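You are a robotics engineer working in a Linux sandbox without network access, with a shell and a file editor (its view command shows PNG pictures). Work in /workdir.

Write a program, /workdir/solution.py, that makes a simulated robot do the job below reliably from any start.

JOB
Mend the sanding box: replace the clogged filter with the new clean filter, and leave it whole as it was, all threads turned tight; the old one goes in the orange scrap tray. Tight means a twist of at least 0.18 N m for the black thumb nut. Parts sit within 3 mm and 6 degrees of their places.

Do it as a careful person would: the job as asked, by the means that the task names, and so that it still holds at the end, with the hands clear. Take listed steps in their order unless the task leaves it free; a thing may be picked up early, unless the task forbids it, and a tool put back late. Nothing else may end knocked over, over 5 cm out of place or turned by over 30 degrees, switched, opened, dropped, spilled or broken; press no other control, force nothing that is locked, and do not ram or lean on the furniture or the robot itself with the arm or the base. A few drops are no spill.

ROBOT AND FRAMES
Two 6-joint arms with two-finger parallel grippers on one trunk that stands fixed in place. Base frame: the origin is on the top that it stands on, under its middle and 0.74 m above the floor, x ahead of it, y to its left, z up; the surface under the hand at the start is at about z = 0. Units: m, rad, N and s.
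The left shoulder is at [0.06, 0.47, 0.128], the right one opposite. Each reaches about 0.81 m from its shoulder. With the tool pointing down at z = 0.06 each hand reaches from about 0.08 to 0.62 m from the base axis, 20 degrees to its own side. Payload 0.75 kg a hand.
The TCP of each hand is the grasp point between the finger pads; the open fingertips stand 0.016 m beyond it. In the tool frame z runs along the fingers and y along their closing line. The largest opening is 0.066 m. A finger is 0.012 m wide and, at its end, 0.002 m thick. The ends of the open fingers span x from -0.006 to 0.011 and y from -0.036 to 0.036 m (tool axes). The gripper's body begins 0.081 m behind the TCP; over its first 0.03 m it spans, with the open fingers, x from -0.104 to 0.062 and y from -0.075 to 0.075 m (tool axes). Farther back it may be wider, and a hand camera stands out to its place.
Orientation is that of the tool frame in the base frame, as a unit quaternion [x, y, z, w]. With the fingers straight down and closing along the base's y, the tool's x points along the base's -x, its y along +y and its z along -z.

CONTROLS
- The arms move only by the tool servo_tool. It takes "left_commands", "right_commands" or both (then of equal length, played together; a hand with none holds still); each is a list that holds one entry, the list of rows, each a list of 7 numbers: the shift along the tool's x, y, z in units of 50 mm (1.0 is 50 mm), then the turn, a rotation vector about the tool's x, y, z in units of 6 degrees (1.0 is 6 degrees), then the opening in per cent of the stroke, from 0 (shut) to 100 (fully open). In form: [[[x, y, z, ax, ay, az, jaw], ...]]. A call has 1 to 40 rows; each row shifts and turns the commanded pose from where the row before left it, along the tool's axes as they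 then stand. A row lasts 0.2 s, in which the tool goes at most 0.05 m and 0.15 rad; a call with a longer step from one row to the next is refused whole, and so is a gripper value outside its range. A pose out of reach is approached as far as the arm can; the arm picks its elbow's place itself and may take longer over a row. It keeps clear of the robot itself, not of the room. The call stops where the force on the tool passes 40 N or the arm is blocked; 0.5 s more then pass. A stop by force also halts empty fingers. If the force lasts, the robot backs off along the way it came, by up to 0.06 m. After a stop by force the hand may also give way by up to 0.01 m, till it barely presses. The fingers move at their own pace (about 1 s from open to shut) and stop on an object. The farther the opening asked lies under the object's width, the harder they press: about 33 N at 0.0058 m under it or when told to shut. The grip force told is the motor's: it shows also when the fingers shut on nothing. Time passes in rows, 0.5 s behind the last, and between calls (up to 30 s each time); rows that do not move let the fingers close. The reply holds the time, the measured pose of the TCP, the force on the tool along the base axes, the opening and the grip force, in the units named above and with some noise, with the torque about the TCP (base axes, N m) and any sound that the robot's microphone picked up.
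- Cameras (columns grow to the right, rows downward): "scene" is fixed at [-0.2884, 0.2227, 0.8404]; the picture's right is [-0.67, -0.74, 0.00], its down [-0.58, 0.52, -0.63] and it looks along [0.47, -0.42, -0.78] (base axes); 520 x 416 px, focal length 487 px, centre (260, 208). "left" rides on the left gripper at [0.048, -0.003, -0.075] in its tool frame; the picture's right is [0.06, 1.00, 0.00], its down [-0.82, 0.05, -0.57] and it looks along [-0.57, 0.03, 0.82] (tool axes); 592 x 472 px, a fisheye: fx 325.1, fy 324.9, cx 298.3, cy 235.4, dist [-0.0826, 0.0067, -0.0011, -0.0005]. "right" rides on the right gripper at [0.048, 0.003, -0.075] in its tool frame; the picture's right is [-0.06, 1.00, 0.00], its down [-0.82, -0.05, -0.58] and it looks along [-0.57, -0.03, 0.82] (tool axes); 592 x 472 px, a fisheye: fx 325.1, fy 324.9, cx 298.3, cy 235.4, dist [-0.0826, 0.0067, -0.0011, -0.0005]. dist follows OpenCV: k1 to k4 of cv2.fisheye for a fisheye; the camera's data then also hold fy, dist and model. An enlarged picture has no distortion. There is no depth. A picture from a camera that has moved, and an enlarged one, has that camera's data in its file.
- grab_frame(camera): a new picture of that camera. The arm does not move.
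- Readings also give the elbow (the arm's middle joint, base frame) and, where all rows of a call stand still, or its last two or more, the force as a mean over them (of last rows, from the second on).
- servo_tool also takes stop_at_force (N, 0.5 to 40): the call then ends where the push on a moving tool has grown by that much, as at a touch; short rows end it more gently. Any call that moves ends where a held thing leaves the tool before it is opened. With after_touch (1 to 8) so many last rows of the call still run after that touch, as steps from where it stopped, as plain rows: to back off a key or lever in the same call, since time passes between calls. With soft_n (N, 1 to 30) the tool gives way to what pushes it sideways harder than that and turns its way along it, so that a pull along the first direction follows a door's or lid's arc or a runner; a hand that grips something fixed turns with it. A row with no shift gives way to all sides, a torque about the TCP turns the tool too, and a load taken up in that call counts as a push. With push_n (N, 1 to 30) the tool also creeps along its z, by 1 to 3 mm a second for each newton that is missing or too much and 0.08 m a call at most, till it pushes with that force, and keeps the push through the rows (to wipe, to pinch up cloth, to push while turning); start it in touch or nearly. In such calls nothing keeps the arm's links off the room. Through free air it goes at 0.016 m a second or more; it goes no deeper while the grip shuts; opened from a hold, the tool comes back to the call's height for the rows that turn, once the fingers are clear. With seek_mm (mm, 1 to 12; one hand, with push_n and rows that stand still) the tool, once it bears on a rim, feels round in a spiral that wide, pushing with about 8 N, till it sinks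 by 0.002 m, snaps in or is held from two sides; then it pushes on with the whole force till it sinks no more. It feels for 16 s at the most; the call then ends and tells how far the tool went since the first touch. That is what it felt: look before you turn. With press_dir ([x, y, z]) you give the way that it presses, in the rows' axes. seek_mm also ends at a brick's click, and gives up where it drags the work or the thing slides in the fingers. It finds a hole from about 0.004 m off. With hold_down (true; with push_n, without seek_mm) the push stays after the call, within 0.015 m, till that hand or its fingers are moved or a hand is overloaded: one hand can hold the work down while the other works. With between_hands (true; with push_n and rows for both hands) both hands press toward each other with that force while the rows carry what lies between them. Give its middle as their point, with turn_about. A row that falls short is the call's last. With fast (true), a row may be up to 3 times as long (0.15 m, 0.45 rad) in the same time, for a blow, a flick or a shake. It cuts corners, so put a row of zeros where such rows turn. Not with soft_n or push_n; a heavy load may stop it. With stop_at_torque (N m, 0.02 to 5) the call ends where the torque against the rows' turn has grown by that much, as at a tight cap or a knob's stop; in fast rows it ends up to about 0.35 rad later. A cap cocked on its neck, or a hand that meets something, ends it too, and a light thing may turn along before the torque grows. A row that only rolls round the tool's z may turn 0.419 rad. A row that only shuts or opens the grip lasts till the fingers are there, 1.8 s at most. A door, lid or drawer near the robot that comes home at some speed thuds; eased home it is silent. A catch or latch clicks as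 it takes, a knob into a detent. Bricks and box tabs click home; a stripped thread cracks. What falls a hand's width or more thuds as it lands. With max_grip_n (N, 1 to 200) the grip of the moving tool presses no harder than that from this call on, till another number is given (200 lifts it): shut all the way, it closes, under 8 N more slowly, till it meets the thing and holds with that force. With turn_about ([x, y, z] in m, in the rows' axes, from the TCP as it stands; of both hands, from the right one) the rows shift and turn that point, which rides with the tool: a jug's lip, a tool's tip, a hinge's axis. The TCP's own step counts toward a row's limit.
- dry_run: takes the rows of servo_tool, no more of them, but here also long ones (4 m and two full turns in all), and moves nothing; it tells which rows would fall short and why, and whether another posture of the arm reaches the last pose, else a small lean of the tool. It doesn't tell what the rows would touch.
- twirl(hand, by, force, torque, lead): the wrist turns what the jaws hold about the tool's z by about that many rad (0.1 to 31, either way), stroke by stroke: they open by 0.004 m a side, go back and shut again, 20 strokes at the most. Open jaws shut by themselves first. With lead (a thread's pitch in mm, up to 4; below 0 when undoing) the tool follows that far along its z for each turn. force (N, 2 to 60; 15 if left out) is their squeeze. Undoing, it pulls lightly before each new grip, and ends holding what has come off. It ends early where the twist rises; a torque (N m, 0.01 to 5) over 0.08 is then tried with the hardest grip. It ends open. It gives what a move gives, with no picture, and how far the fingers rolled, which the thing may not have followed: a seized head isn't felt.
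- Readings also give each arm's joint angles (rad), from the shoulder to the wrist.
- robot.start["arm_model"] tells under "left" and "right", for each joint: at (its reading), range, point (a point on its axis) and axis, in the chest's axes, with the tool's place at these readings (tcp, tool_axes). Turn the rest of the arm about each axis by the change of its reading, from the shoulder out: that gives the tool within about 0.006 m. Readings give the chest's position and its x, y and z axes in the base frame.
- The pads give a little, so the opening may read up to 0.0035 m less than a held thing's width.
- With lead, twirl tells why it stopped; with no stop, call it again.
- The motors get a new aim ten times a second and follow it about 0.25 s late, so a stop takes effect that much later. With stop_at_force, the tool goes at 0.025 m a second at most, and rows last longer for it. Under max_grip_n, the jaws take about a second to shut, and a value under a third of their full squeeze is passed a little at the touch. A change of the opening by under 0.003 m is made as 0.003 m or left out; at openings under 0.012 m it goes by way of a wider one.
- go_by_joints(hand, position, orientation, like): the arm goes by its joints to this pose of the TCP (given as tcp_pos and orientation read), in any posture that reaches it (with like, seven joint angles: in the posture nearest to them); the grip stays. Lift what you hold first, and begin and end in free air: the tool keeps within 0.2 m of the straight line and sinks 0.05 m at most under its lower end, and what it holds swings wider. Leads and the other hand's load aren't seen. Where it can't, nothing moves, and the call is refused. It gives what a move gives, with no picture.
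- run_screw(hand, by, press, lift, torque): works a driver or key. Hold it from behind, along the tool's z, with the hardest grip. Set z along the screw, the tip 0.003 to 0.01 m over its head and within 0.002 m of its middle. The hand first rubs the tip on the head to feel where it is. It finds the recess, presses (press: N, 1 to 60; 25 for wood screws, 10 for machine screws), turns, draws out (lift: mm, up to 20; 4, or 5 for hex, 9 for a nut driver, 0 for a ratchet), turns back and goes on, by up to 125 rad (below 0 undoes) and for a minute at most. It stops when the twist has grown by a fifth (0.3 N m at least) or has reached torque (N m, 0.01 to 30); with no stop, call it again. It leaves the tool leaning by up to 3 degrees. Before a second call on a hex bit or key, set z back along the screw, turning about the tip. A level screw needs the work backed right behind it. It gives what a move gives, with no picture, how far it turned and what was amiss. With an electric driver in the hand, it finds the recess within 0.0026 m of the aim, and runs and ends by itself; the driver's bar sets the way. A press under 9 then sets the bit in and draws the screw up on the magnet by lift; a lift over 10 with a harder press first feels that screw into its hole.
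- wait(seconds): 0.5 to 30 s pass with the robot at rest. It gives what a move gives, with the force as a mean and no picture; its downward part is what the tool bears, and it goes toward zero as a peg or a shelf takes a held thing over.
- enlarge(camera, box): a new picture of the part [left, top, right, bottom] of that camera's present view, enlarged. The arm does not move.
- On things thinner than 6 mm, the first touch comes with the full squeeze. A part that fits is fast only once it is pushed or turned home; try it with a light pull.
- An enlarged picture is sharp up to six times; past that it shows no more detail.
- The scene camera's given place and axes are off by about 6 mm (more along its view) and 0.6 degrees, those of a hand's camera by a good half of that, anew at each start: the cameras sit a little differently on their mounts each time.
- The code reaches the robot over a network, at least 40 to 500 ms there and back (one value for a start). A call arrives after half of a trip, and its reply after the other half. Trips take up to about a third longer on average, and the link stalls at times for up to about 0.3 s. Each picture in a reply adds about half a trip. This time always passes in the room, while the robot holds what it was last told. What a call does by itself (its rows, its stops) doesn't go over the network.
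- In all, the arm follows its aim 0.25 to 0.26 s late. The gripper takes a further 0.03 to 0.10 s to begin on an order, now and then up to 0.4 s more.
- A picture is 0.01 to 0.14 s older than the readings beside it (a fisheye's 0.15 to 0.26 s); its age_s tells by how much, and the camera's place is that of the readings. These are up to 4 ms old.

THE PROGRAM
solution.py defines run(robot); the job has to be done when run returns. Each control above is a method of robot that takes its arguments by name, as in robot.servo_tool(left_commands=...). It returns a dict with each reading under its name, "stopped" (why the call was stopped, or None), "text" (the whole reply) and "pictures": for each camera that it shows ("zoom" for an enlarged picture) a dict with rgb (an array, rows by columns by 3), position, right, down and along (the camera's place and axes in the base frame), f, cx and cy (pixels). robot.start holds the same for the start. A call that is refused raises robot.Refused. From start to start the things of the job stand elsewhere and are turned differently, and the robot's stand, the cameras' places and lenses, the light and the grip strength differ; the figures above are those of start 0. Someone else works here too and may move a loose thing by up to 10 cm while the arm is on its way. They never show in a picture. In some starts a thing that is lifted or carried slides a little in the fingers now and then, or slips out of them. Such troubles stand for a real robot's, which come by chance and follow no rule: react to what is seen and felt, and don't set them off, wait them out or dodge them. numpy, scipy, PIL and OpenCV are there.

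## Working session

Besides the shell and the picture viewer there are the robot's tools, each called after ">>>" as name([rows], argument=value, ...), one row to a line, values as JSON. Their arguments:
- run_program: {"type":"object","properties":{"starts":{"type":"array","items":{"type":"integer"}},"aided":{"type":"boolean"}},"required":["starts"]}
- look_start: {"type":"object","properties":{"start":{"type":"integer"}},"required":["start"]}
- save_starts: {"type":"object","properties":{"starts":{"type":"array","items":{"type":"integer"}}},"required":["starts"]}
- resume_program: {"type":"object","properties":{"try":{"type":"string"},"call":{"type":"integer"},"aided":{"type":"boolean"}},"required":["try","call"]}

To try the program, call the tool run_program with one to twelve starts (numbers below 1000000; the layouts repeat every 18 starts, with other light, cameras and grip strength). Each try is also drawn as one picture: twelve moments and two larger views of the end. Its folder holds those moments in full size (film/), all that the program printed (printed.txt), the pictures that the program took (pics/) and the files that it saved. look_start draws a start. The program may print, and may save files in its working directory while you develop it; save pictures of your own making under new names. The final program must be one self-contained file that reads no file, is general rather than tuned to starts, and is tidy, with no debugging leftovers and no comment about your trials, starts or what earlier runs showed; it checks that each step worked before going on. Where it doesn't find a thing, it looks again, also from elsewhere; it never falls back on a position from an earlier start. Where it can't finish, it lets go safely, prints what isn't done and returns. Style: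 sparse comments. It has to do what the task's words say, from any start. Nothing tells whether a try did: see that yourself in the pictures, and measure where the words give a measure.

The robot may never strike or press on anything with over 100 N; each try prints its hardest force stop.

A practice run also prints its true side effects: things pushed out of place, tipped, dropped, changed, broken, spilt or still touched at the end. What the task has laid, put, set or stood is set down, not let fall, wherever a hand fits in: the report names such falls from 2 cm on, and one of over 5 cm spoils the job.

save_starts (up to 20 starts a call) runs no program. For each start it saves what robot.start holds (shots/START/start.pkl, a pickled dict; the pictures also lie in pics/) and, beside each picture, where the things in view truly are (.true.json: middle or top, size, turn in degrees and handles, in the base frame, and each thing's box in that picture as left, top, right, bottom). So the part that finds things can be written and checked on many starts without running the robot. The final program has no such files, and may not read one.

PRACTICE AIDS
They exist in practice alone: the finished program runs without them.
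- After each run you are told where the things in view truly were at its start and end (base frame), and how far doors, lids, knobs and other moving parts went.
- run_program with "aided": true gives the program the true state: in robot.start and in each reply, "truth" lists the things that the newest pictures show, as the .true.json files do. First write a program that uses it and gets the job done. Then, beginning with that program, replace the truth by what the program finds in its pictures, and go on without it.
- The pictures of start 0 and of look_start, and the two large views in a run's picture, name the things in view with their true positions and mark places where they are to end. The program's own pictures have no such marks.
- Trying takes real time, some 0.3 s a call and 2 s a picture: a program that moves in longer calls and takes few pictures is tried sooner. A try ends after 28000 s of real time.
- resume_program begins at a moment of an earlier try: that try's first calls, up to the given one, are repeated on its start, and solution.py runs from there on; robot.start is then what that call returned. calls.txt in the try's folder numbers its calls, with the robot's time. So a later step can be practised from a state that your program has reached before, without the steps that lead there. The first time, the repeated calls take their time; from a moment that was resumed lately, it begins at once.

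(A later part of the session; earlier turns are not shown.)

```bash
cd /workdir && cat src/a_geom.py src/d_arm.py src/z_dev.py
```

```text
"""Replaces the filter of the sanding box.

Each hand camera is calibrated on its own fingers. Edge models of the parts, fitted to its pictures, give
the tool's true pose, and the arm is then brought to its aim joint by joint, through the joints' friction.
"""
from contextlib import suppress
from itertools import combinations

import cv2
import numpy as np
from scipy import fft
from scipy.spatial.transform import Rotation

MM = 1e-3
DEG = np.pi / 180


class Trouble(Exception):
    """The job cannot go on."""


class Mishap(Trouble):
    """A step went wrong and may be tried again."""


class Lost(Trouble):
    """A hand does not find a part within its reach."""


# ---------------------------------------------------------------- poses

def pose(R=None, p=(0, 0, 0)):
    T = np.eye(4)
    if R is not None:
        T[:3, :3] = R
    T[:3, 3] = p
    return T


def squared(T):
    return pose(Rotation.from_matrix(T[:3, :3]).as_matrix(), T[:3, 3])


def shift(x=0.0, y=0.0, z=0.0):
    return pose(p=(x, y, z))


def inv(T):
    return pose(T[:3, :3].T, -T[:3, :3].T @ T[:3, 3])


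def apply(T, P):
    return np.asarray(P) @ T[:3, :3].T + T[:3, 3]


def turn(v):
    return Rotation.from_rotvec(v).as_matrix()


def turn_of(R):
    return Rotation.from_matrix(R).as_rotvec()


def from_vector(v):
    return pose(turn(v[3:]), v[:3])


def to_vector(T):
    return np.r_[T[:3, 3], turn_of(T[:3, :3])]


def gap(A, B):
    """Shift and turn from A to B, both in the base axes."""
    return np.r_[B[:3, 3] - A[:3, 3], turn_of(B[:3, :3] @ A[:3, :3].T)]


def moved(T, d):
    return pose(turn(d[3:]) @ T[:3, :3], T[:3, 3] + d[:3])


def level(p, yaw):
    return pose(turn([0, 0, yaw]), p)


def downward(p, yaw):
    """A tool pose with the fingers straight down and the camera looking along yaw."""
    return pose(turn([0, 0, yaw]) @ np.diag([-1.0, 1, -1]), p)


def yaw_of(T):
    return np.arctan2(T[1, 0] - T[0, 1], T[0, 0] + T[1, 1])


def heading(tool):
    return np.arctan2(-tool[1, 0], -tool[0, 0])


def tilt_of(T):
    return np.arccos(min(1.0, abs(T[2, 2])))


def wrap(a, period=2 * np.pi):
    return (a + period / 2) % period - period / 2


norm = np.linalg.norm


# ---------------------------------------------------------------- an arm and its camera

JOINTS = [0, 1, 3, 4, 5, 6]
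FRICTION = np.array([1.5, 17, 6.5, 2.5, 2.5, 2.0]) * 1e-3  # rad by which each joint trails its command
PRESSING = 12.5  # N that friction alone doesn't give
STROKE = 0.066


class Arm:
    def __init__(self, robot, name):
        self.robot, self.name, self.side = robot, name, 1 if name == 'left' else -1
        model = robot.start['arm_model'][name]
        chest = pose(np.array(robot.start['chest axes']).T, robot.start['chest position'])
        self.home = np.array(model['at'])[JOINTS]
        self.limits = np.array(model['range'])[JOINTS]
        self.points = apply(chest, np.array(model['point'])[JOINTS])
        axes = np.array(model['axis'])[JOINTS] @ chest[:3, :3].T
        self.axes = axes / norm(axes, axis=1)[:, None]
        self.home_tool = squared(chest @ pose(np.array(model['tool_axes']).T, model['tcp']))
        self.shoulder = self.points[1]
        along = np.array([-0.5736, 0.0342 * self.side, 0.8184])
        right = np.array([0.0598 * self.side, 0.9982, 0])
        axes = np.array([right, np.cross(along, right), along]).T
        self.given_mount = self.mount = squared(pose(axes, [0.048, -0.003 * self.side, -0.0745]))
        self.error = np.zeros(6)  # from the tool as it is read to the tool as it truly stands
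        self.lead = np.zeros(6)  # of the joints' commands over their readings
        self.jaw = STROKE
        self.load = self.held = None  # the part in the fingers and its pose in the tool's frame
        self.take(robot.start)

    def forward(self, q):
        T, columns = np.eye(4), []
        for axis, point, angle in zip(self.axes, self.points, q - self.home):
            columns.append((T[:3, :3] @ axis, apply(T, point)))
            R = turn(axis * angle)
            T = T @ pose(R, point - R @ point)
        T = T @ self.home_tool
        return T, np.array([np.r_[np.cross(a, T[:3, 3] - p), a] for a, p in columns]).T

    def solve(self, target, q):
        for _ in range(40):
            T, J = self.forward(q)
            miss = gap(T, target)
            if np.abs(miss).max() < 1e-6:
                break
            step = np.linalg.solve(J.T @ J + 1e-5 * np.eye(6), J.T @ miss)
            q = q + step * min(1, 0.3 / np.abs(step).max())
        return q

    def take(self, reply):
        self.reply = reply
        get = lambda key: reply[f'{self.name}_{key}']
        self.read = pose(Rotation.from_quat(get('orientation')).as_matrix(), get('tcp_pos'))
        self.q = self.solve(self.read, np.array(get('joint angles'))[JOINTS])
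        self.opening, self.force, self.twist = get('opening'), np.array(get('wrist_force')), get('moment')[2]

    @property
    def tool(self):
        return moved(self.read, self.error)

    def reaches(self, point):
        return norm(point[:2] - self.shoulder[:2]) < 0.555

    def rows(self, path, pace):
        rows = []
        for A, B in zip(path, path[1:]):
            d, r = B[:3, 3] - A[:3, 3], turn_of(A[:3, :3].T @ B[:3, :3])
            count = int(max(1, np.ceil(norm(d) / pace), np.ceil(norm(r) / min(0.14, 8 * pace))))
            for i in range(count):
                R = A[:3, :3] @ turn(r * i / count)
                rows.append([*(R.T @ d / count / 0.05), *(r / count / (6 * DEG))])
        return rows

    def send(self, rows, **options):
        before = self.q
        jaw = float(np.clip(100 * self.jaw / STROKE, 0, 100))
        rows = [[float(v) for v in row] + [jaw] for row in rows]
        for i in range(0, len(rows), 40):
            self.take(self.robot.servo_tool(**{self.name + '_commands': [rows[i:i + 40]]}, **options))
            if self.reply['stopped']:
                note(self.name, 'stopped', self.reply['stopped'])  #dev
                break
        if self.load and self.opening < min(0.6 * self.load.width, 0.011):
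            part, self.load, self.lead = self.load, None, np.zeros(6)
            part.place, part.fallen = self.tool @ self.held, True
            raise Mishap(f'the {part.name} slipped out of the fingers')
        return self.q - before

    def wrist(self, target):
        """The roll joint's angle at a pose with the fingers down."""
        x, y = target[:2, 3] - self.shoulder[:2]
        return self.side * wrap(heading(target) - np.arctan2(y, x))

    def joints(self, target):
        aim = moved(target, -self.error)
        x, y = aim[:2, 3] - self.shoulder[:2]
        return self.solve(aim, np.r_[-self.side * np.arctan2(y, x), self.q[1:5], self.wrist(aim)])

    def attains(self, target):
        """Whether the joints reach a pose with room to spare."""
        q = self.joints(target)
        spare = np.minimum(q - self.limits[:, 0], self.limits[:, 1] - q).min()
        return spare > 0.2 and norm(gap(moved(self.forward(q)[0], self.error), target)) < MM

    def step(self, target, pace=0.02, free=True, **options):
        """One move towards a true tool pose, each joint's command leading by its friction."""
        aim = self.joints(target)
        way = aim - self.q
        moving = np.abs(way) > 0.6e-3
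        lead = np.where(moving, np.sign(way) * FRICTION, np.clip(self.lead, -0.7 * FRICTION, 0.7 * FRICTION))
        lead = np.where(moving & (self.lead * np.sign(way) > FRICTION) & free, self.lead, lead)
        path = [self.forward(q)[0] for q in (self.q + self.lead, self.q + lead, aim + lead)]
        if abs(way[5]) > 1.5:
            middle = self.forward((self.q + aim) / 2 + lead)[0]
            path.insert(2, pose(middle[:3, :3], (path[1][:3, 3] + path[2][:3, 3]) / 2))
        elif norm(gap(path[1], path[2])[:3]) < 0.004:
            del path[1]
        went = self.send(self.rows(path, pace), **options)
        joints_log(self, way, went, lead, free)  #dev
        self.lead = lead + way - went
        if self.reply['stopped']:
            self.lead = np.zeros(6)
            raise Mishap(f'the {self.name} hand was stopped')
        if free:
            self.lead = np.where(moving & (went * np.sign(way) > 1e-3), np.sign(way) * FRICTION, self.lead)
            self.lead = np.clip(self.lead, -FRICTION - 0.004, FRICTION + 0.004)
        trace(self, 'step', target)  #dev

    def feel_down(self, target):
        """Goes slowly down to a pose that lies well below, ready to stop at a touch."""
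        if gap(target, self.tool)[2] > 4 * MM:
            self.step(target, 0.005, stop_at_force=PRESSING)

    def off(self, target):
        d = gap(self.tool, target)
        return norm(d[:2]), abs(d[2]), norm(d[3:])

    def settle(self, target, across=0.5 * MM, height=1.2 * MM, angle=0.5 * DEG, tries=10, pace=0.02):
        for _ in range(tries):
            if all(np.less(self.off(target), (across, height, angle))):
                return True
            self.step(target, pace)
            if max(norm(self.force[:2]), self.force[2]) > PRESSING:
                self.step(self.tool, free=False)
                raise Mishap(f'the {self.name} hand presses against something')
        return all(np.less(self.off(target), (across, height, angle)))

    def grip(self, opening, **options):
        self.jaw = opening
        self.lead = self.lead - self.send([[0] * 6], **options)

    def roll(self, angle, pace=0.415, **options):
        """Rolls the wrist; a positive angle drives a right-hand thread in."""
        count = int(abs(angle) / pace) + 1
        went = self.send([[0, 0, 0, 0, 0, angle / count / (6 * DEG)]] * count, **options)
        self.lead = self.lead - went
        self.lead[5] -= self.side * angle
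        if self.reply['stopped']:
            self.lead = np.zeros(6)
        return -self.side * went[5]

    def picture(self):
        view = View(self.robot.grab_frame(camera=self.name)['pictures'][self.name])
        view.read = view.camera @ inv(self.given_mount)
        view.camera = moved(view.read, self.error) @ self.mount
        keep(self, view)  #dev
        return view

    def look(self):
        view = self.picture()
        fingers = np.zeros_like(view.free)
        t = np.linspace(0, 1, 6)[:, None]
        for s in (1, -1):
            for hull in FINGER_HULLS:
                P = apply(inv(self.mount), (np.array(hull) * MM + [0, self.opening / 2, 0]) * [1, s, 1])
                for corners in combinations(P, 3):
                    rim = np.vstack([a + (b - a) * t for a, b in zip(corners, corners[1:] + corners[:1])])
                    cv2.fillPoly(fingers, [np.round(view.project(rim)).astype(np.int32)], 1)
        view.free[cv2.dilate(fingers, np.ones((7, 7), np.uint8)) > 0] = 0
        return view

    def calibrate(self):
        """Finds the camera's true place on the hand from the outline of the open fingers."""
        view, shape = self.picture(), finger_shape(self.opening)
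        prior = inv(self.given_mount)
        sigma = [0.004, 0.004, 0.008, 0.005, 0.005, 0.005]
        starts = [shift(x, y, z) @ prior for x in (-0.004, 0, 0.004) for y in (-0.004, 0, 0.004)
                  for z in (-0.008, 0, 0.008)]
        best = best_of(fit(view, shape, prior, sigma, (14, 10, 6, 4, 2, 2), start, np.eye(4)) for start in starts)
        note(self.name, 'mount', best.share, best.count, to_vector(prior @ inv(best.T)) * UNITS)  #dev
        if best.share > 0.85:
            self.mount = inv(best.T)
        return best.share > 0.85

    def learn(self, view, found, yaw=None):
        """Takes the hand's true lean from the fit of a level thing, and its turn too if the thing's is known."""
        seen = view.camera @ found.T
        change = level((0, 0, 0), yaw_of(seen) if yaw is None else yaw)[:3, :3] @ seen[:3, :3].T
        self.error[3:] = turn_of(change @ turn(self.error[3:]))
        view.camera = moved(view.read, self.error) @ self.mount

import pickle
np.set_printoptions(precision=2, suppress=True, linewidth=200)
UNITS = np.array([1e3, 1e3, 1e3, 57.3, 57.3, 57.3])
LOG = []
DEV = dict(n=0)
def note(*a):
    with open('notes.txt', 'a') as f:
        print('%d %.0f' % (DEV['n'], DEV.get('t', 0)), *[round(float(x), 2) if isinstance(x, (float, np.floating)) else x for x in a], file=f)
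def trace(arm, what, target):
    with open('trace.txt', 'a') as f:
        print(DEV['n'], arm.reply.get('clock'), arm.name[0], what, arm.tool[:3, 3] * 1e3, 'miss', -gap(arm.tool, target) * UNITS, 'lead', (arm.lead * 1e3).round(0), 'F', arm.force, 'op %.1f' % (arm.opening * 1e3), file=f)
JL = []
def joints_log(arm, way, went, lead, free):
    JL.append(dict(call=DEV['n'], n=arm.name, way=way, went=went, lead=lead, before=arm.lead.copy(), free=free, q=arm.q.copy(), F=arm.force, load=arm.load and arm.load.name))
def keep(arm, view):
    LOG.append(dict(call=DEV['n'], n=arm.name, mount=arm.mount.copy(), error=arm.error.copy(), op=arm.opening, read=view.read, camera=view.camera, tag=DEV.get('tag'), truth=DEV.get('truth'), held=arm.held, load=arm.load and arm.load.name))
def seen(arm, part, view, best):
    LOG[-1].update(part=part.name, prior=part.place, covered=part.shape is COVERED)
    if best.T is None: return note(arm.name[0], 'sees no', part.name)
    W = view.camera @ best.T; extra = []
    LOG[-1].update(found=W, share=best.share)
    note(arm.name[0], 'sees', part.name, best.share, best.count, W[:3, 3] * 1e3, yaw_of(W) / DEG, 'tilt', tilt_of(W) / DEG, 'err', arm.error[3:] / DEG, *(['TRUE', truth(TRUE_NAME(part))] if part.fallen or part.upset else []))
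TRUE_NAME = lambda part: dict(nut='black thumb nut', grille='slatted grille').get(part.name.split()[-1], part.name)
class Spy:
    def __init__(s, robot):
        s.robot = robot; s.start = robot.start; s.Refused = robot.Refused
    def __getattr__(s, name):
        def call(**k):
            r = getattr(s.robot, name)(**k); DEV['n'] += 1
            DEV['t'] = r.get('clock', DEV.get('t', 0))
            if 'truth' in r: DEV['truth'] = r['truth']
            return r
        return call
def truth(name):
    return [(t['centre'], t['yaw'], t['tilt']) for t in DEV.get('truth', []) if t['name'] == name]
def run(robot):
    try:
        main(Spy(robot))
    except Exception as e:
        import traceback; note('CRASH', traceback.format_exc()); print('CRASH', repr(e))
    finally:
        pickle.dump(LOG, open('log.pkl', 'wb')); pickle.dump(JL, open('joints.pkl', 'wb'))
```

```bash
cd /workdir && cat src/b_vision.py src/c_shapes.py src/c_nut.py
```

```text
# ---------------------------------------------------------------- pictures and edge fitting

class View:
    def __init__(self, picture):
        self.rgb = picture['rgb']
        self.h, self.w = self.rgb.shape[:2]
        self.f = np.array([picture['f'], picture.get('fy', picture['f'])])
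        self.c = np.array([picture['cx'], picture['cy']], float)
        self.dist = picture['dist'] if picture.get('model') == 'fisheye' else None
        axes = np.array([picture['right'], picture['down'], picture['along']]).T
        self.camera = squared(pose(axes, picture['position']))
        self.smooth = cv2.GaussianBlur(self.rgb.astype(np.float32), (0, 0), 0.7)
        self.free = np.zeros((self.h, self.w), np.uint8)
        self.free[4:-4, 4:-4] = 1
        if self.dist is not None:
            rows, cols = np.ogrid[:self.h, :self.w]
            self.free[np.hypot(cols - self.c[0], rows - self.c[1]) > 305] = 0

    def bend(self, t):
        k, s = self.dist, t * t
        return 1 + s * (k[0] + s * (k[1] + s * (k[2] + s * k[3])))

    def project(self, P):
        if self.dist is None:
            return P[..., :2] / np.maximum(P[..., 2:], MM) * self.f + self.c
        r = np.hypot(P[..., 0], P[..., 1]) + 1e-9
        t = np.minimum(np.arctan2(r, P[..., 2]), 1.5)
        return P[..., :2] * (t * self.bend(t) / r)[..., None] * self.f + self.c

    def sample(self, uv, image=None):
        uv = uv.astype(np.float32)
        return cv2.remap(self.smooth if image is None else image, uv[..., 0], uv[..., 1], cv2.INTER_LINEAR,
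                         borderMode=cv2.BORDER_REPLICATE)

    def shows(self, uv):
        ij = np.clip(uv, 0, [self.w - 1, self.h - 1]).astype(int)
        return self.free[ij[..., 1], ij[..., 0]] > 0

    def rectified(self, plane, half, res):
        """A plane as a picture whose columns run along its x and rows along its y."""
        steps = np.arange(-round(half / res), round(half / res) + 1) * res
        X, Y = np.meshgrid(steps, steps)
        uv = self.project(apply(inv(self.camera) @ plane, np.stack([X, Y, 0 * X], -1)))
        return self.sample(uv), self.shows(uv)


class Shape:
    """Edge samples (place, direction, inner side, 1 if brighter inside, -1 if darker, 0 if unknown) and blocks."""

    def __init__(self, edges, blocks=()):
        self.edges = np.vstack(edges)
        self.blocks = np.array(blocks).reshape(-1, 2, 3)

    def __add__(self, other):
        return Shape([self.edges, other.edges], np.vstack([self.blocks, other.blocks]))

    def shifted(self, *by):
        edges = self.edges.copy()
        edges[:, :3] += by
        return Shape([edges], self.blocks + by)

    def unsigned(self):
        return Shape([np.c_[self.edges[:, :9], np.zeros(len(self.edges))]], self.blocks)


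def line(a, b, inward, sign=0, step=3.0, trim=1.5):
    a, b = np.array(a, float), np.array(b, float)
    length = norm(b - a)
    d = (b - a) / length
    along = np.linspace(trim, length - trim, max(2, round(length / step)))
    return np.array([[*((a + t * d) * MM), *d, *inward, sign] for t in along])


def rectangle(x, y, z, sign=0, step=3.0, trim=2.0):
    return np.vstack([line((-x, s * y, z), (x, s * y, z), (0, -s, 0), sign, step, trim) for s in (1, -1)]
                     + [line((s * x, -y, z), (s * x, y, z), (-s, 0, 0), sign, step, trim) for s in (1, -1)])


def circle(centre, radius, sign, count):
    a = (np.arange(count) + 0.5) * 2 * np.pi / count
    u = np.c_[np.cos(a), np.sin(a), 0 * a]
    return np.c_[(np.array(centre) + radius * u) * MM, -u[:, 1], u[:, 0], 0 * a, -u, np.full(count, sign)]


def block(x0, x1, y0, y1, z0, z1):
    return np.array([[x0, y0, z0], [x1, y1, z1]]) * MM


def clearance(P, blocks):
    return np.maximum(blocks[:, 0] - P[:, None], P[:, None] - blocks[:, 1]).max(2).min()


def hidden(P, eye, blocks, margin):
    if len(blocks) == 0:
        return np.zeros(len(P), bool)
    d = eye - P
    d = np.where(np.abs(d) < 1e-9, 1e-9, d)[:, None]
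    a, b = (blocks[:, 0] - margin - P[:, None]) / d, (blocks[:, 1] + margin - P[:, None]) / d
    enter, leave = np.minimum(a, b).max(2), np.maximum(a, b).min(2)
    return ((leave > np.maximum(enter, 0) + 0.004) & (enter < 1)).any(1)


def visible_edges(view, shape, T, others):
    """The samples in sight with the shape at T in the camera's frame, their pixels and their inward normals."""
    E = shape.edges
    P = apply(T, E[:, :3])
    uv = view.project(P)
    ok = view.shows(uv) & (P[:, 2] > 0.01) & ~hidden(E[:, :3], inv(T)[:3, 3], shape.blocks, -0.2 * MM)
    for other, U in others:
        ok &= ~hidden(apply(inv(U), P), inv(U)[:3, 3], other.blocks, 1.5 * MM)
    E, P, uv = E[ok], P[ok], uv[ok]
    t = view.project(P + E[:, 3:6] @ T[:3, :3].T * 1e-4) - uv
    n = np.c_[-t[:, 1], t[:, 0]] / (norm(t, axis=1)[:, None] + 1e-12)
    inner = view.project(P + E[:, 6:9] @ T[:3, :3].T * 1e-4) - uv
    return E, P, uv, n * np.where((n * inner).sum(1) < 0, -1, 1)[:, None]


def nearest_edges(view, uv, n, sign, reach):
    s = np.arange(-reach - 1, reach + 1.01, 0.5)
    across = uv[:, None] + n[:, None] * s[None, :, None]
    along = np.c_[-n[:, 1], n[:, 0]][:, None]
    profile = sum(view.sample(across + along * k) for k in (-1.2, 0, 1.2)) / 3
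    g, s = profile[:, 2:] - profile[:, :-2], s[1:-1]
    m = np.where(sign[:, None] == 0, np.sqrt((g ** 2).mean(2)), np.maximum(g.mean(2) * sign[:, None], 0))
    peak = (m[:, 1:-1] >= m[:, :-2]) & (m[:, 1:-1] > m[:, 2:])
    k = (peak * np.sqrt(m[:, 1:-1]) * np.exp(-0.5 * (s[1:-1] / reach) ** 2)).argmax(1) + 1
    i = np.arange(len(m))
    a, b, c, found = m[i, k - 1], m[i, k], m[i, k + 1], peak[i, k - 1]
    return s[k] + 0.25 * (a - c) / np.minimum(a - 2 * b + c, -1e-6) * found, b * found


class Fit:
    def __init__(self, T, share=0.0, count=0):
        self.T, self.share, self.count = T, share, count
        self.merit = share * share * count


def fit(view, shape, prior, sigma, reaches=(10, 8, 6, 4, 3, 2, 2), start=None, pivot=None, others=(), contrast=6.0):
    """Fits a shape's pose in the camera's frame; sigma is the prior's spread along and about the pivot's axes."""
    pivot = prior if pivot is None else pivot
    back, sigma = inv(pivot), np.asarray(sigma, float)
    T = prior if start is None else start
    for reach in reaches:
        E, P, uv, n = visible_edges(view, shape, T, others)
        if len(E) < 10:
            return Fit(T)
        off, strength = nearest_edges(view, uv, n, E[:, 9], reach)
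        trust = strength ** 2 / (strength ** 2 + contrast ** 2)
        g = np.stack([((view.project(P + d * 1e-5) - uv) * n).sum(1) / 1e-5 for d in pivot[:3, :3].T], 1)
        J = np.c_[g, np.cross(apply(back, P), g)]
        x, dx = to_vector(back @ T @ inv(prior) @ pivot), np.zeros(6)
        for width in (reach / 2, reach / 3, reach / 5):
            w = trust / (1 + ((off - J @ dx) / width) ** 2) ** 1.5 / max(1, reach / 2) ** 2
            dx = np.linalg.solve(J.T @ (J * w[:, None]) + np.diag(sigma ** -2), J.T @ (w * off) - x / sigma ** 2)
        T = pivot @ from_vector(dx) @ back @ T
    agree = trust * np.exp(-(off - J @ dx) ** 2)
    view.marks = (uv, agree)  #dev
    return Fit(squared(T), agree.mean(), len(E))


def edge_field(view, plane, half, res):
    """The direction of the edges in a plane: two layers that tell bright from dark, and two that don't."""
    image, shown = view.rectified(plane, half, res)
    gx, gy = (cv2.Sobel(image, cv2.CV_32F, *d) / 8 for d in ((1, 0), (0, 1)))
    lx, ly = gx.mean(2), gy.mean(2)
    size, power = np.hypot(lx, ly) + 5, (gx ** 2 + gy ** 2).mean(2) + 16
    field = np.dstack([lx / size, ly / size, (gx ** 2 - gy ** 2).mean(2) / power, 2 * (gx * gy).mean(2) / power])
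    return cv2.GaussianBlur((field * shown[..., None]).astype(np.float32), (0, 0), 1.0)


def candidates(view, shape, planes, radius, yaws, count=8, res=1.25 * MM):
    """Poses in the planes, within radius of their origins, at which the shape's top edges match the picture best."""
    E = shape.edges[(np.abs(shape.edges[:, 2]) < 4 * MM) & (np.abs(shape.edges[:, 5]) < 0.1)]
    half, reach = round(norm(E[:, :2], axis=1).max() / res) + 1, round(radius / res)
    size = [fft.next_fast_len(2 * (reach + half) + 1, True)] * 2
    spectrum = lambda layers: fft.rfft2(layers.transpose(2, 0, 1), size)
    stencils = []
    for yaw in yaws:
        R = turn([0, 0, yaw])[:2, :2]
        ij, n = np.round(E[:, :2] @ R.T / res).astype(int) + half, E[:, 6:8] @ R.T
        doubled = np.c_[n[:, 0] ** 2 - n[:, 1] ** 2, 2 * n[:, 0] * n[:, 1]]
        stencil = np.zeros((2 * half + 1, 2 * half + 1, 4), np.float32)
        np.add.at(stencil, (ij[:, 1], ij[:, 0]), np.c_[n * E[:, 9:], doubled * (E[:, 9:] == 0)])
        stencils.append(spectrum(stencil).conj())
    peaks = []
    for plane in planes:
        field = spectrum(edge_field(view, plane, (reach + half) * res, res))
        scores = np.array([fft.irfft2((field * s).sum(0), size)[:2 * reach + 1, :2 * reach + 1] for s in stencils])
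        score = scores.max(0)
        rows, cols = np.nonzero(score >= cv2.dilate(score, np.ones((7, 7), np.uint8)))
        for k in np.argsort(-score[rows, cols])[:8]:
            row, col = rows[k], cols[k]
            xy = (col - reach) * res, (row - reach) * res
            peaks.append((score[row, col], plane @ level((*xy, 0), yaws[scores[:, row, col].argmax()])))
    best = []
    for _, T in sorted(peaks, key=lambda peak: -peak[0]):
        if all(norm(T[:3, 3] - U[:3, 3]) > 6 * MM or abs(T[:3, 0] @ U[:3, 0]) < np.cos(8 * DEG) for U in best):
            best.append(T)
            if len(best) == count:
                break
    return best


def search(view, shape, plane, radius, yaws, heights=(0.0,), lean=0.06, **options):
    sigma = [0.01, 0.01, 0.01 if len(heights) > 1 else 0.002, lean, lean, 0.1 if len(yaws) > 1 else 0.002]
    fits = [fit(view, shape, inv(view.camera) @ T, sigma, (8, 6, 6, 4, 4, 3, 2, 2), **options)
            for T in candidates(view, shape, [plane @ shift(z=z) for z in heights], radius, yaws)]
    return [f for f in fits if f.count > 0.4 * len(shape.edges)
            and abs((inv(plane) @ view.camera @ f.T)[2, 3]) < 18 * MM]


def search_leaning(view, shape, centre, radius, **options):
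    """Like search, for a thing that has come to lean on something."""
    planes = []
    for tilt in np.arange(14, 75, 12) * DEG:
        depth = radius * np.sin(tilt) + 0.045 * np.cos(tilt)
        for yaw in np.linspace(0, 2 * np.pi, round(30 * np.sin(tilt)), endpoint=False):
            plane = level(centre, yaw) @ pose(turn([0, tilt, 0]))
            eye = (inv(plane) @ view.camera)[:3, 3]
            planes += [plane @ shift(z=z) for z in np.arange(-depth, depth, 0.016) if eye[2] - z > 0.4 * norm(eye)]
    sigma = [0.015, 0.015, 0.015, 0.2, 0.2, 0.1]
    fits = [fit(view, shape, inv(view.camera) @ T, sigma, (10, 8, 6, 6, 4, 4, 3, 2, 2), **options)
            for T in candidates(view, shape, planes, radius, np.arange(0, 180, 5) * DEG, 60, 2.5 * MM)]
    return [f for f in fits if f.count > 0.4 * len(shape.edges) and abs((view.camera @ f.T)[2, 3] - centre[2]) < 0.07]


def best_of(fits):
    return max(fits, key=lambda f: f.merit, default=Fit(None))

# ---------------------------------------------------------------- the parts, in mm

BOX_HEIGHT = 74 * MM
POCKET = 21.5 * MM  # from the top of the box down to the frame of a seated filter
STUD_X, STUD_HEIGHT = 78 * MM, 17.5 * MM
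NUT_HEIGHT = 15 * MM
PLATE = 3 * MM
MAT = 10 * MM
PITCH, THREAD = 1 * MM, 6 * MM  # of a stud, and the length over which a nut engages it


def grille_shape():
    """Origin: the middle of the plate's upper face."""
    edges = []
    slats = 12.25 * np.arange(-4, 5)
    for s in (1, -1):
        edges += [line((-64, y + 3 * s, 0), (64, y + 3 * s, 0), (0, -s, 0), 1, 6, 3) for y in slats]
        edges += [line((64 * s, y + 3, 0), (64 * s, y + 9.25, 0), (s, 0, 0), 1, 2) for y in slats[:-1]]
        edges += [line((92 * s, -52, 0), (92 * s, 52, 0), (-s, 0, 0))]
        edges += [line((64 * s, 52 * t, 0), (92 * s, 52 * t, 0), (0, -t, 0), 0, 4) for t in (1, -1)]
        edges += [circle((78 * s, 0, 0), 3.7, 0, 12), line((20 * s, -3, 17.5), (20 * s, 3, 17.5), (-s, 0, 0), 0, 1),
                  line((-20, 3 * s, 17.5), (20, 3 * s, 17.5), (0, -s, 0), 0, 4)]
    blocks = [block(-64, 64, y - 3, y + 3, -3, 0) for y in slats]
    return Shape(edges, blocks + [block(64, 92, -52, 52, -3, 0), block(-92, -64, -52, 52, -3, 0),
                                  block(-20, 20, -3, 3, 0, 17.5)])


def nut_shape():
    """Origin: the middle of the upper face."""
    return Shape([circle((0, 0, 0), 13.6, 0, 48), circle((0, 0, 0), 3.3, -1, 24), circle((0, 0, -11.4), 13.7, -1, 48)],
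                 [block(-a, a, -b, b, -11.4, 0) for a, b in ((13, 5), (5, 13), (10, 10))])


def filter_shape(leaning=False):
    """Origin: the middle of the frame's upper face. Of a filter that leans, the sides show too."""
    edges = [rectangle(59, 34.9, 0, 1)]
    if leaning:
        edges = [rectangle(59, 34.9, 0, 0, 6), rectangle(59, 34.9, -20.5)]
        edges += [line((59 * s, 34.9 * t, 0), (59 * s, 34.9 * t, -20.5), (-s, 0, 0)) for s in (1, -1) for t in (1, -1)]
    for s in (1, -1):
        edges += [line((-56, 32 * s, 0), (56, 32 * s, 0), (0, s, 0), 1),
                  line((-56, 4 * s, 0), (56, 4 * s, 0), (0, -s, 0), 1),
                  line((-15, 4 * s, 18), (15, 4 * s, 18), (0, -s, 0), 1)]
        edges += [line((56.1 * s, 4 * t, 0), (56.1 * s, 32 * t, 0), (s, 0, 0), 1) for t in (1, -1)]
    return Shape(edges, [block(-59, 59, -35, 35, -20.5, 0), block(-16, 16, -4, 4, 0, 18)])


def stud_shape():
    """Origin: the middle of the tip."""
    return Shape([circle((0, 0, 0), 1.95, 1, 12)])


def box_shape():
    """Origin: the middle of the upper face."""
    walls = [block(60, 94, -56, 56, -74, -2), block(-94, -60, -56, 56, -74, -2),
             block(-94, 94, 36, 56, -74, -2), block(-94, 94, -56, -36, -74, -2)]
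    body = Shape([rectangle(94, 56, 0), rectangle(62.5, 38.7, 0, -1, 4)], walls)
    return body + STUD.shifted(STUD_X, 0, STUD_HEIGHT) + STUD.shifted(-STUD_X, 0, STUD_HEIGHT)


def tray_shape():
    """Origin: the middle of the rim's upper face."""
    return Shape([rectangle(85, 60, 0, 0, 4, 12), rectangle(82, 57, 0, 0, 4, 10)])


def finger_shape(opening):
    """The outline that the hand's camera sees, in the tool's frame."""
    edges, y = [], opening / 2 / MM - 0.1
    for s in (1, -1):
        edges += [line((8.68, s * y, 16), (-1.13, s * y, 16), (0, s, 0), -1, 2, 2),
                  line((-1.13, s * y, 16), (-19.35, s * (y + 5.1), -34), (0, s, 0), -1, 1.8, 2),
                  line((8.68, s * (y + 2.14), 16), (14.66, s * (y + 15.25), -14), (0, 0, -1), -1, 1.4)]
    return Shape(edges)


FINGER_HULLS = ([(8.7, 0, 16), (-1.1, 0, 16), (8.7, 2.1, 16), (-32, 8.6, -68), (19, 24, -34), (19, 5, -34)],
                [(21, 5, -30), (21, 45, -30), (-32, 8.6, -68), (-32, 60, -68), (21, 5, -68), (21, 70, -68)])
HAND = np.array([(x, s * y, 16 - up) for up in range(0, 97, 6) for x in np.linspace(-1 - 0.37 * up, 9 + 0.2 * up, 5)
                 for y in (22, 24 + 0.44 * up) for s in (1, -1)]
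                + [(x, y, -81) for x in range(-104, 63, 11) for y in range(-75, 76, 15)] + [(55, 0, -65)]) * MM
KNOBS = np.array([block(-20, 20, -3, 3, 3, 21), block(-13, 13, 58, 86, -53, -27),
                  block(-13, 13, -86, -58, -53, -27)])  # the grille's tab and, on one side or the other, the hose port
BOX_BULK = np.array([block(-94, 94, -56, 56, -74, 3), block(-80, -76, -2, 2, 0, 18), block(76, 80, -2, 2, 0, 18),
                     *KNOBS])
TRAY_BULK = np.array([block(-85, 85, y, y + 3, -25, 0) for y in (-60, 57)]
                     + [block(x, x + 3, -60, 60, -25, 0) for x in (-85, 82)])
STUD = stud_shape()
GRILLE, NUT, BOX, TRAY = grille_shape(), nut_shape(), box_shape(), tray_shape()
FILTER, LEANING_FILTER = filter_shape(), filter_shape(leaning=True)



# ---------------------------------------------------------------- a nut that may have fallen over

NUT_STEPS = ((13.6, -10, 0), (6.9, -15, -10))  # radius and extent along the axis of the disc and of the hub
DISC = shift(z=-5 * MM)  # the middle of the disc
ATTITUDES = [turn([0, 0, a]) @ turn([0, tilt * DEG, 0]) for tilt, n in ((0, 1), (35, 8), (90, 12), (155, 4), (180, 1))
             for a in np.arange(n) * 2 * np.pi / n]


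def loose_nut_shape(eye):
    """The edges of a nut that show from a point in its own frame."""
    side = np.cross((0, 0, 1), eye + (1e-6, 0, 0))
    side /= norm(side)
    edges = [circle((0, 0, z), 3.1, -1, 16) for z in (0, -15) if abs(eye[2]) > 0.35 * norm(eye)]
    for r, *ends in NUT_STEPS:
        edges += [circle((0, 0, z), r, 0, round(3.5 * r)) for z in ends]
        edges += [line(*(s * r * side + (0, 0, z) for z in ends), -s * side, -1, 1.8, 1) for s in (1, -1)
                  if abs(eye[2]) < 0.8 * norm(eye)]
    E = np.vstack(edges)
    sight = E[:, None, :3] + (eye - E[:, None, :3]) / norm(eye) * np.arange(1, 30)[:, None] * MM
    radius, z = norm(sight[..., :2], axis=2) / MM, sight[..., 2] / MM
    covered = sum((radius < r - 0.15) & (low < z) & (z < high) for r, low, high in NUT_STEPS)
    return Shape([E[~covered.any(1)]])


def disc_height(R):
    """How high the middle of a nut's disc is over the floor, in an attitude."""
    across = np.sqrt(max(0, 1 - R[2, 2] ** 2))
    return max(r * across - (z + 5) * R[2, 2] for r, *ends in NUT_STEPS for z in ends) * MM


def paleness(rgb):
    """Low for black and grey, high for what is bright or coloured."""
    return np.log(3 * rgb.max(-1) - 2 * rgb.min(-1) + 10)


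def stands_out(view, shape, T, moves):
    """For each move in the picture, how much of the ground round a shape is paler than the shape."""
    hull = cv2.convexHull(view.project(apply(T, shape.edges[:, :3])).astype(np.float32))[:, 0]
    hull = np.vstack([hull, hull[:1]])
    way = np.r_[0, np.cumsum(norm(np.diff(hull, axis=0), axis=1))]
    rim = np.c_[tuple(np.interp(np.arange(24) / 24 * way[-1], way, u) for u in hull.T)]
    rings = rim.mean(0) + (rim - rim.mean(0)) * np.array([0.35, 0.6, 0.82, 1.15, 1.3])[:, None, None]
    pale = paleness(view.sample(rings.reshape(-1, 2) + moves[:, None])).reshape(-1, 5, 24)
    inner = np.percentile(pale[:, :3], 88, axis=(1, 2))
    ground = pale[:, 3:].reshape(-1, 2, 8, 3).max((1, 3))
    return np.clip((ground - inner[:, None] - 0.05) / 0.3, -0.3, 1).mean(1)


def fit_loose_nut(view, middle, R):
    """Fits a nut in an attitude, with the middle of its disc near a point."""
    back = inv(view.camera)
    at = lambda middle: back @ pose(R, middle) @ inv(DISC)
    shape = loose_nut_shape(inv(at(middle))[:3, 3])
    _, _, uv, n = visible_edges(view, shape, at(middle), ())
    if len(uv) < 30:
        return Fit(at(middle))
    steps = np.arange(-12 * MM, 12 * MM, 0.006 * norm(apply(back, middle)))
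    points = middle + np.array([(x, y, 0) for x in steps for y in steps])
    moves = view.project(apply(back, points)) - view.project(apply(back, middle))
    step = norm(view.sample(uv + 2 * n + moves[:, None]) - view.sample(uv - 2 * n + moves[:, None]), axis=2)
    middle = points[((step / (step + 12)).mean(1) * (1 + stands_out(view, shape, at(middle), moves))).argmax()]
    found = fit(view, shape, at(middle), [0.006, 0.006, 0.004, 0.04, 0.04, 0.3], (6, 4, 3, 2, 2),
                pivot=back @ shift(*middle), contrast=3.0)
    found.merit *= max(0.1, stands_out(view, shape, found.T, np.zeros((1, 2)))[0])
    return found


def nut_spots(view, centre, radius, floors, count, res=1.25 * MM):
    """Points at which the picture shows a dark or a round spot of about a nut's size."""
    image, shown = view.rectified(shift(*centre), radius + 0.025, res)
    closed = lambda image, kernel: cv2.morphologyEx(image, cv2.MORPH_CLOSE, kernel.astype(np.uint8))
    fine = closed(np.where(shown, paleness(image), 5), np.ones((6, 6)))
    lines = np.ones((1, 45)), np.ones((45, 1)), np.eye(33), np.eye(33)[::-1]
    depth = cv2.GaussianBlur(np.min([closed(fine, k) for k in lines], 0) - fine, (0, 0), 5)
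    rows, cols = np.nonzero((depth >= cv2.dilate(depth, np.ones((11, 11), np.uint8))) & (depth > 0.03))
    order = np.argsort(-depth[rows, cols])[:2 * count]
    dark = centre + np.c_[cols - len(depth) // 2, rows - len(depth) // 2, 0 * rows][order] * res
    planes = [shift(*centre[:2], floor + NUT_HEIGHT) for floor in floors]
    return [*dark, *((T @ DISC)[:3, 3] for T in candidates(view, NUT, planes, radius, [0], count))]


def search_nut(view, spots, floors, attitudes=ATTITUDES):
    """Fits of a nut that lies on one of the floors, in line with one of the spots."""
    eye = view.camera[:3, 3]
    return [fit_loose_nut(view, eye + (spot - eye) * (eye[2] - floor - disc_height(R)) / (eye[2] - spot[2]), R)
            for spot in spots for floor in floors if eye[2] > floor + 0.05 for R in attitudes]
```

```bash
cd /workdir && ls runs | tail -60 && cat dev/sumr.sh && ls dev | head -100
```

```text
020_start21
020_start23
020_start25
020_start34
020_start8
021_start33
021_start36
021_start37
021_start38
021_start39
021_start40
021_start41
021_start42
022_start33
022_start37
022_start38
022_start40
022_start41
022_start42
023_start210
023_start211
023_start212
023_start213
023_start214
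023_start215
023_start216
023_start217
023_start218
023_start219
023_start220
023_start221
024_start214
024_start216
024_start218
024_start219
024_start221
025_start402
025_start403
025_start404
025_start405
025_start406
025_start407
025_start408
025_start409
025_start410
025_start411
025_start412
025_start413
026_start720
026_start721
026_start722
026_start723
026_start724
026_start725
026_start726
026_start727
026_start728
026_start729
026_start730
026_start731
#!/bin/bash
# summary of a batch: sumr.sh 014
cd /workdir/runs
for d in $1_start*; do echo "== $d $(tail -1 $d/notes.txt | cut -d' ' -f1,2) lowered: $(grep -c lowered $d/notes.txt)"; awk '/=====/{s=$0; sub(/.*===== /,"",s)} /MISHAP|GIVE|CRASH/{print "   ["s"] "$0}' $d/notes.txt | cut -c1-150; done
boxfit.py
e1.py
e2.py
e3.py
e4.py
e5.py
e6.py
e7.py
e8.py
e_job_old.py
ed.py
err.pkl
fing.pkl
fing.py
fing2.py
kin.py
ld.py
lean_cases.py
lib.py
lib0.py
mock.py
nutv.py
obox.py
obox2.py
plot.py
sumr.sh
t1.py
t10.py
t11.py
t12.py
t13.py
t14.py
t15.py
t16.py
t17.py
t18.py
t19.py
t2.py
t20.py
t21.py
t3.py
t30.py
t31.py
t32.py
t33.py
t4.py
t41.py
t5.py
t50.py
t51.py
t52.py
t6.py
t7.py
t8.py
t9.py
v40.py
vis.py
```

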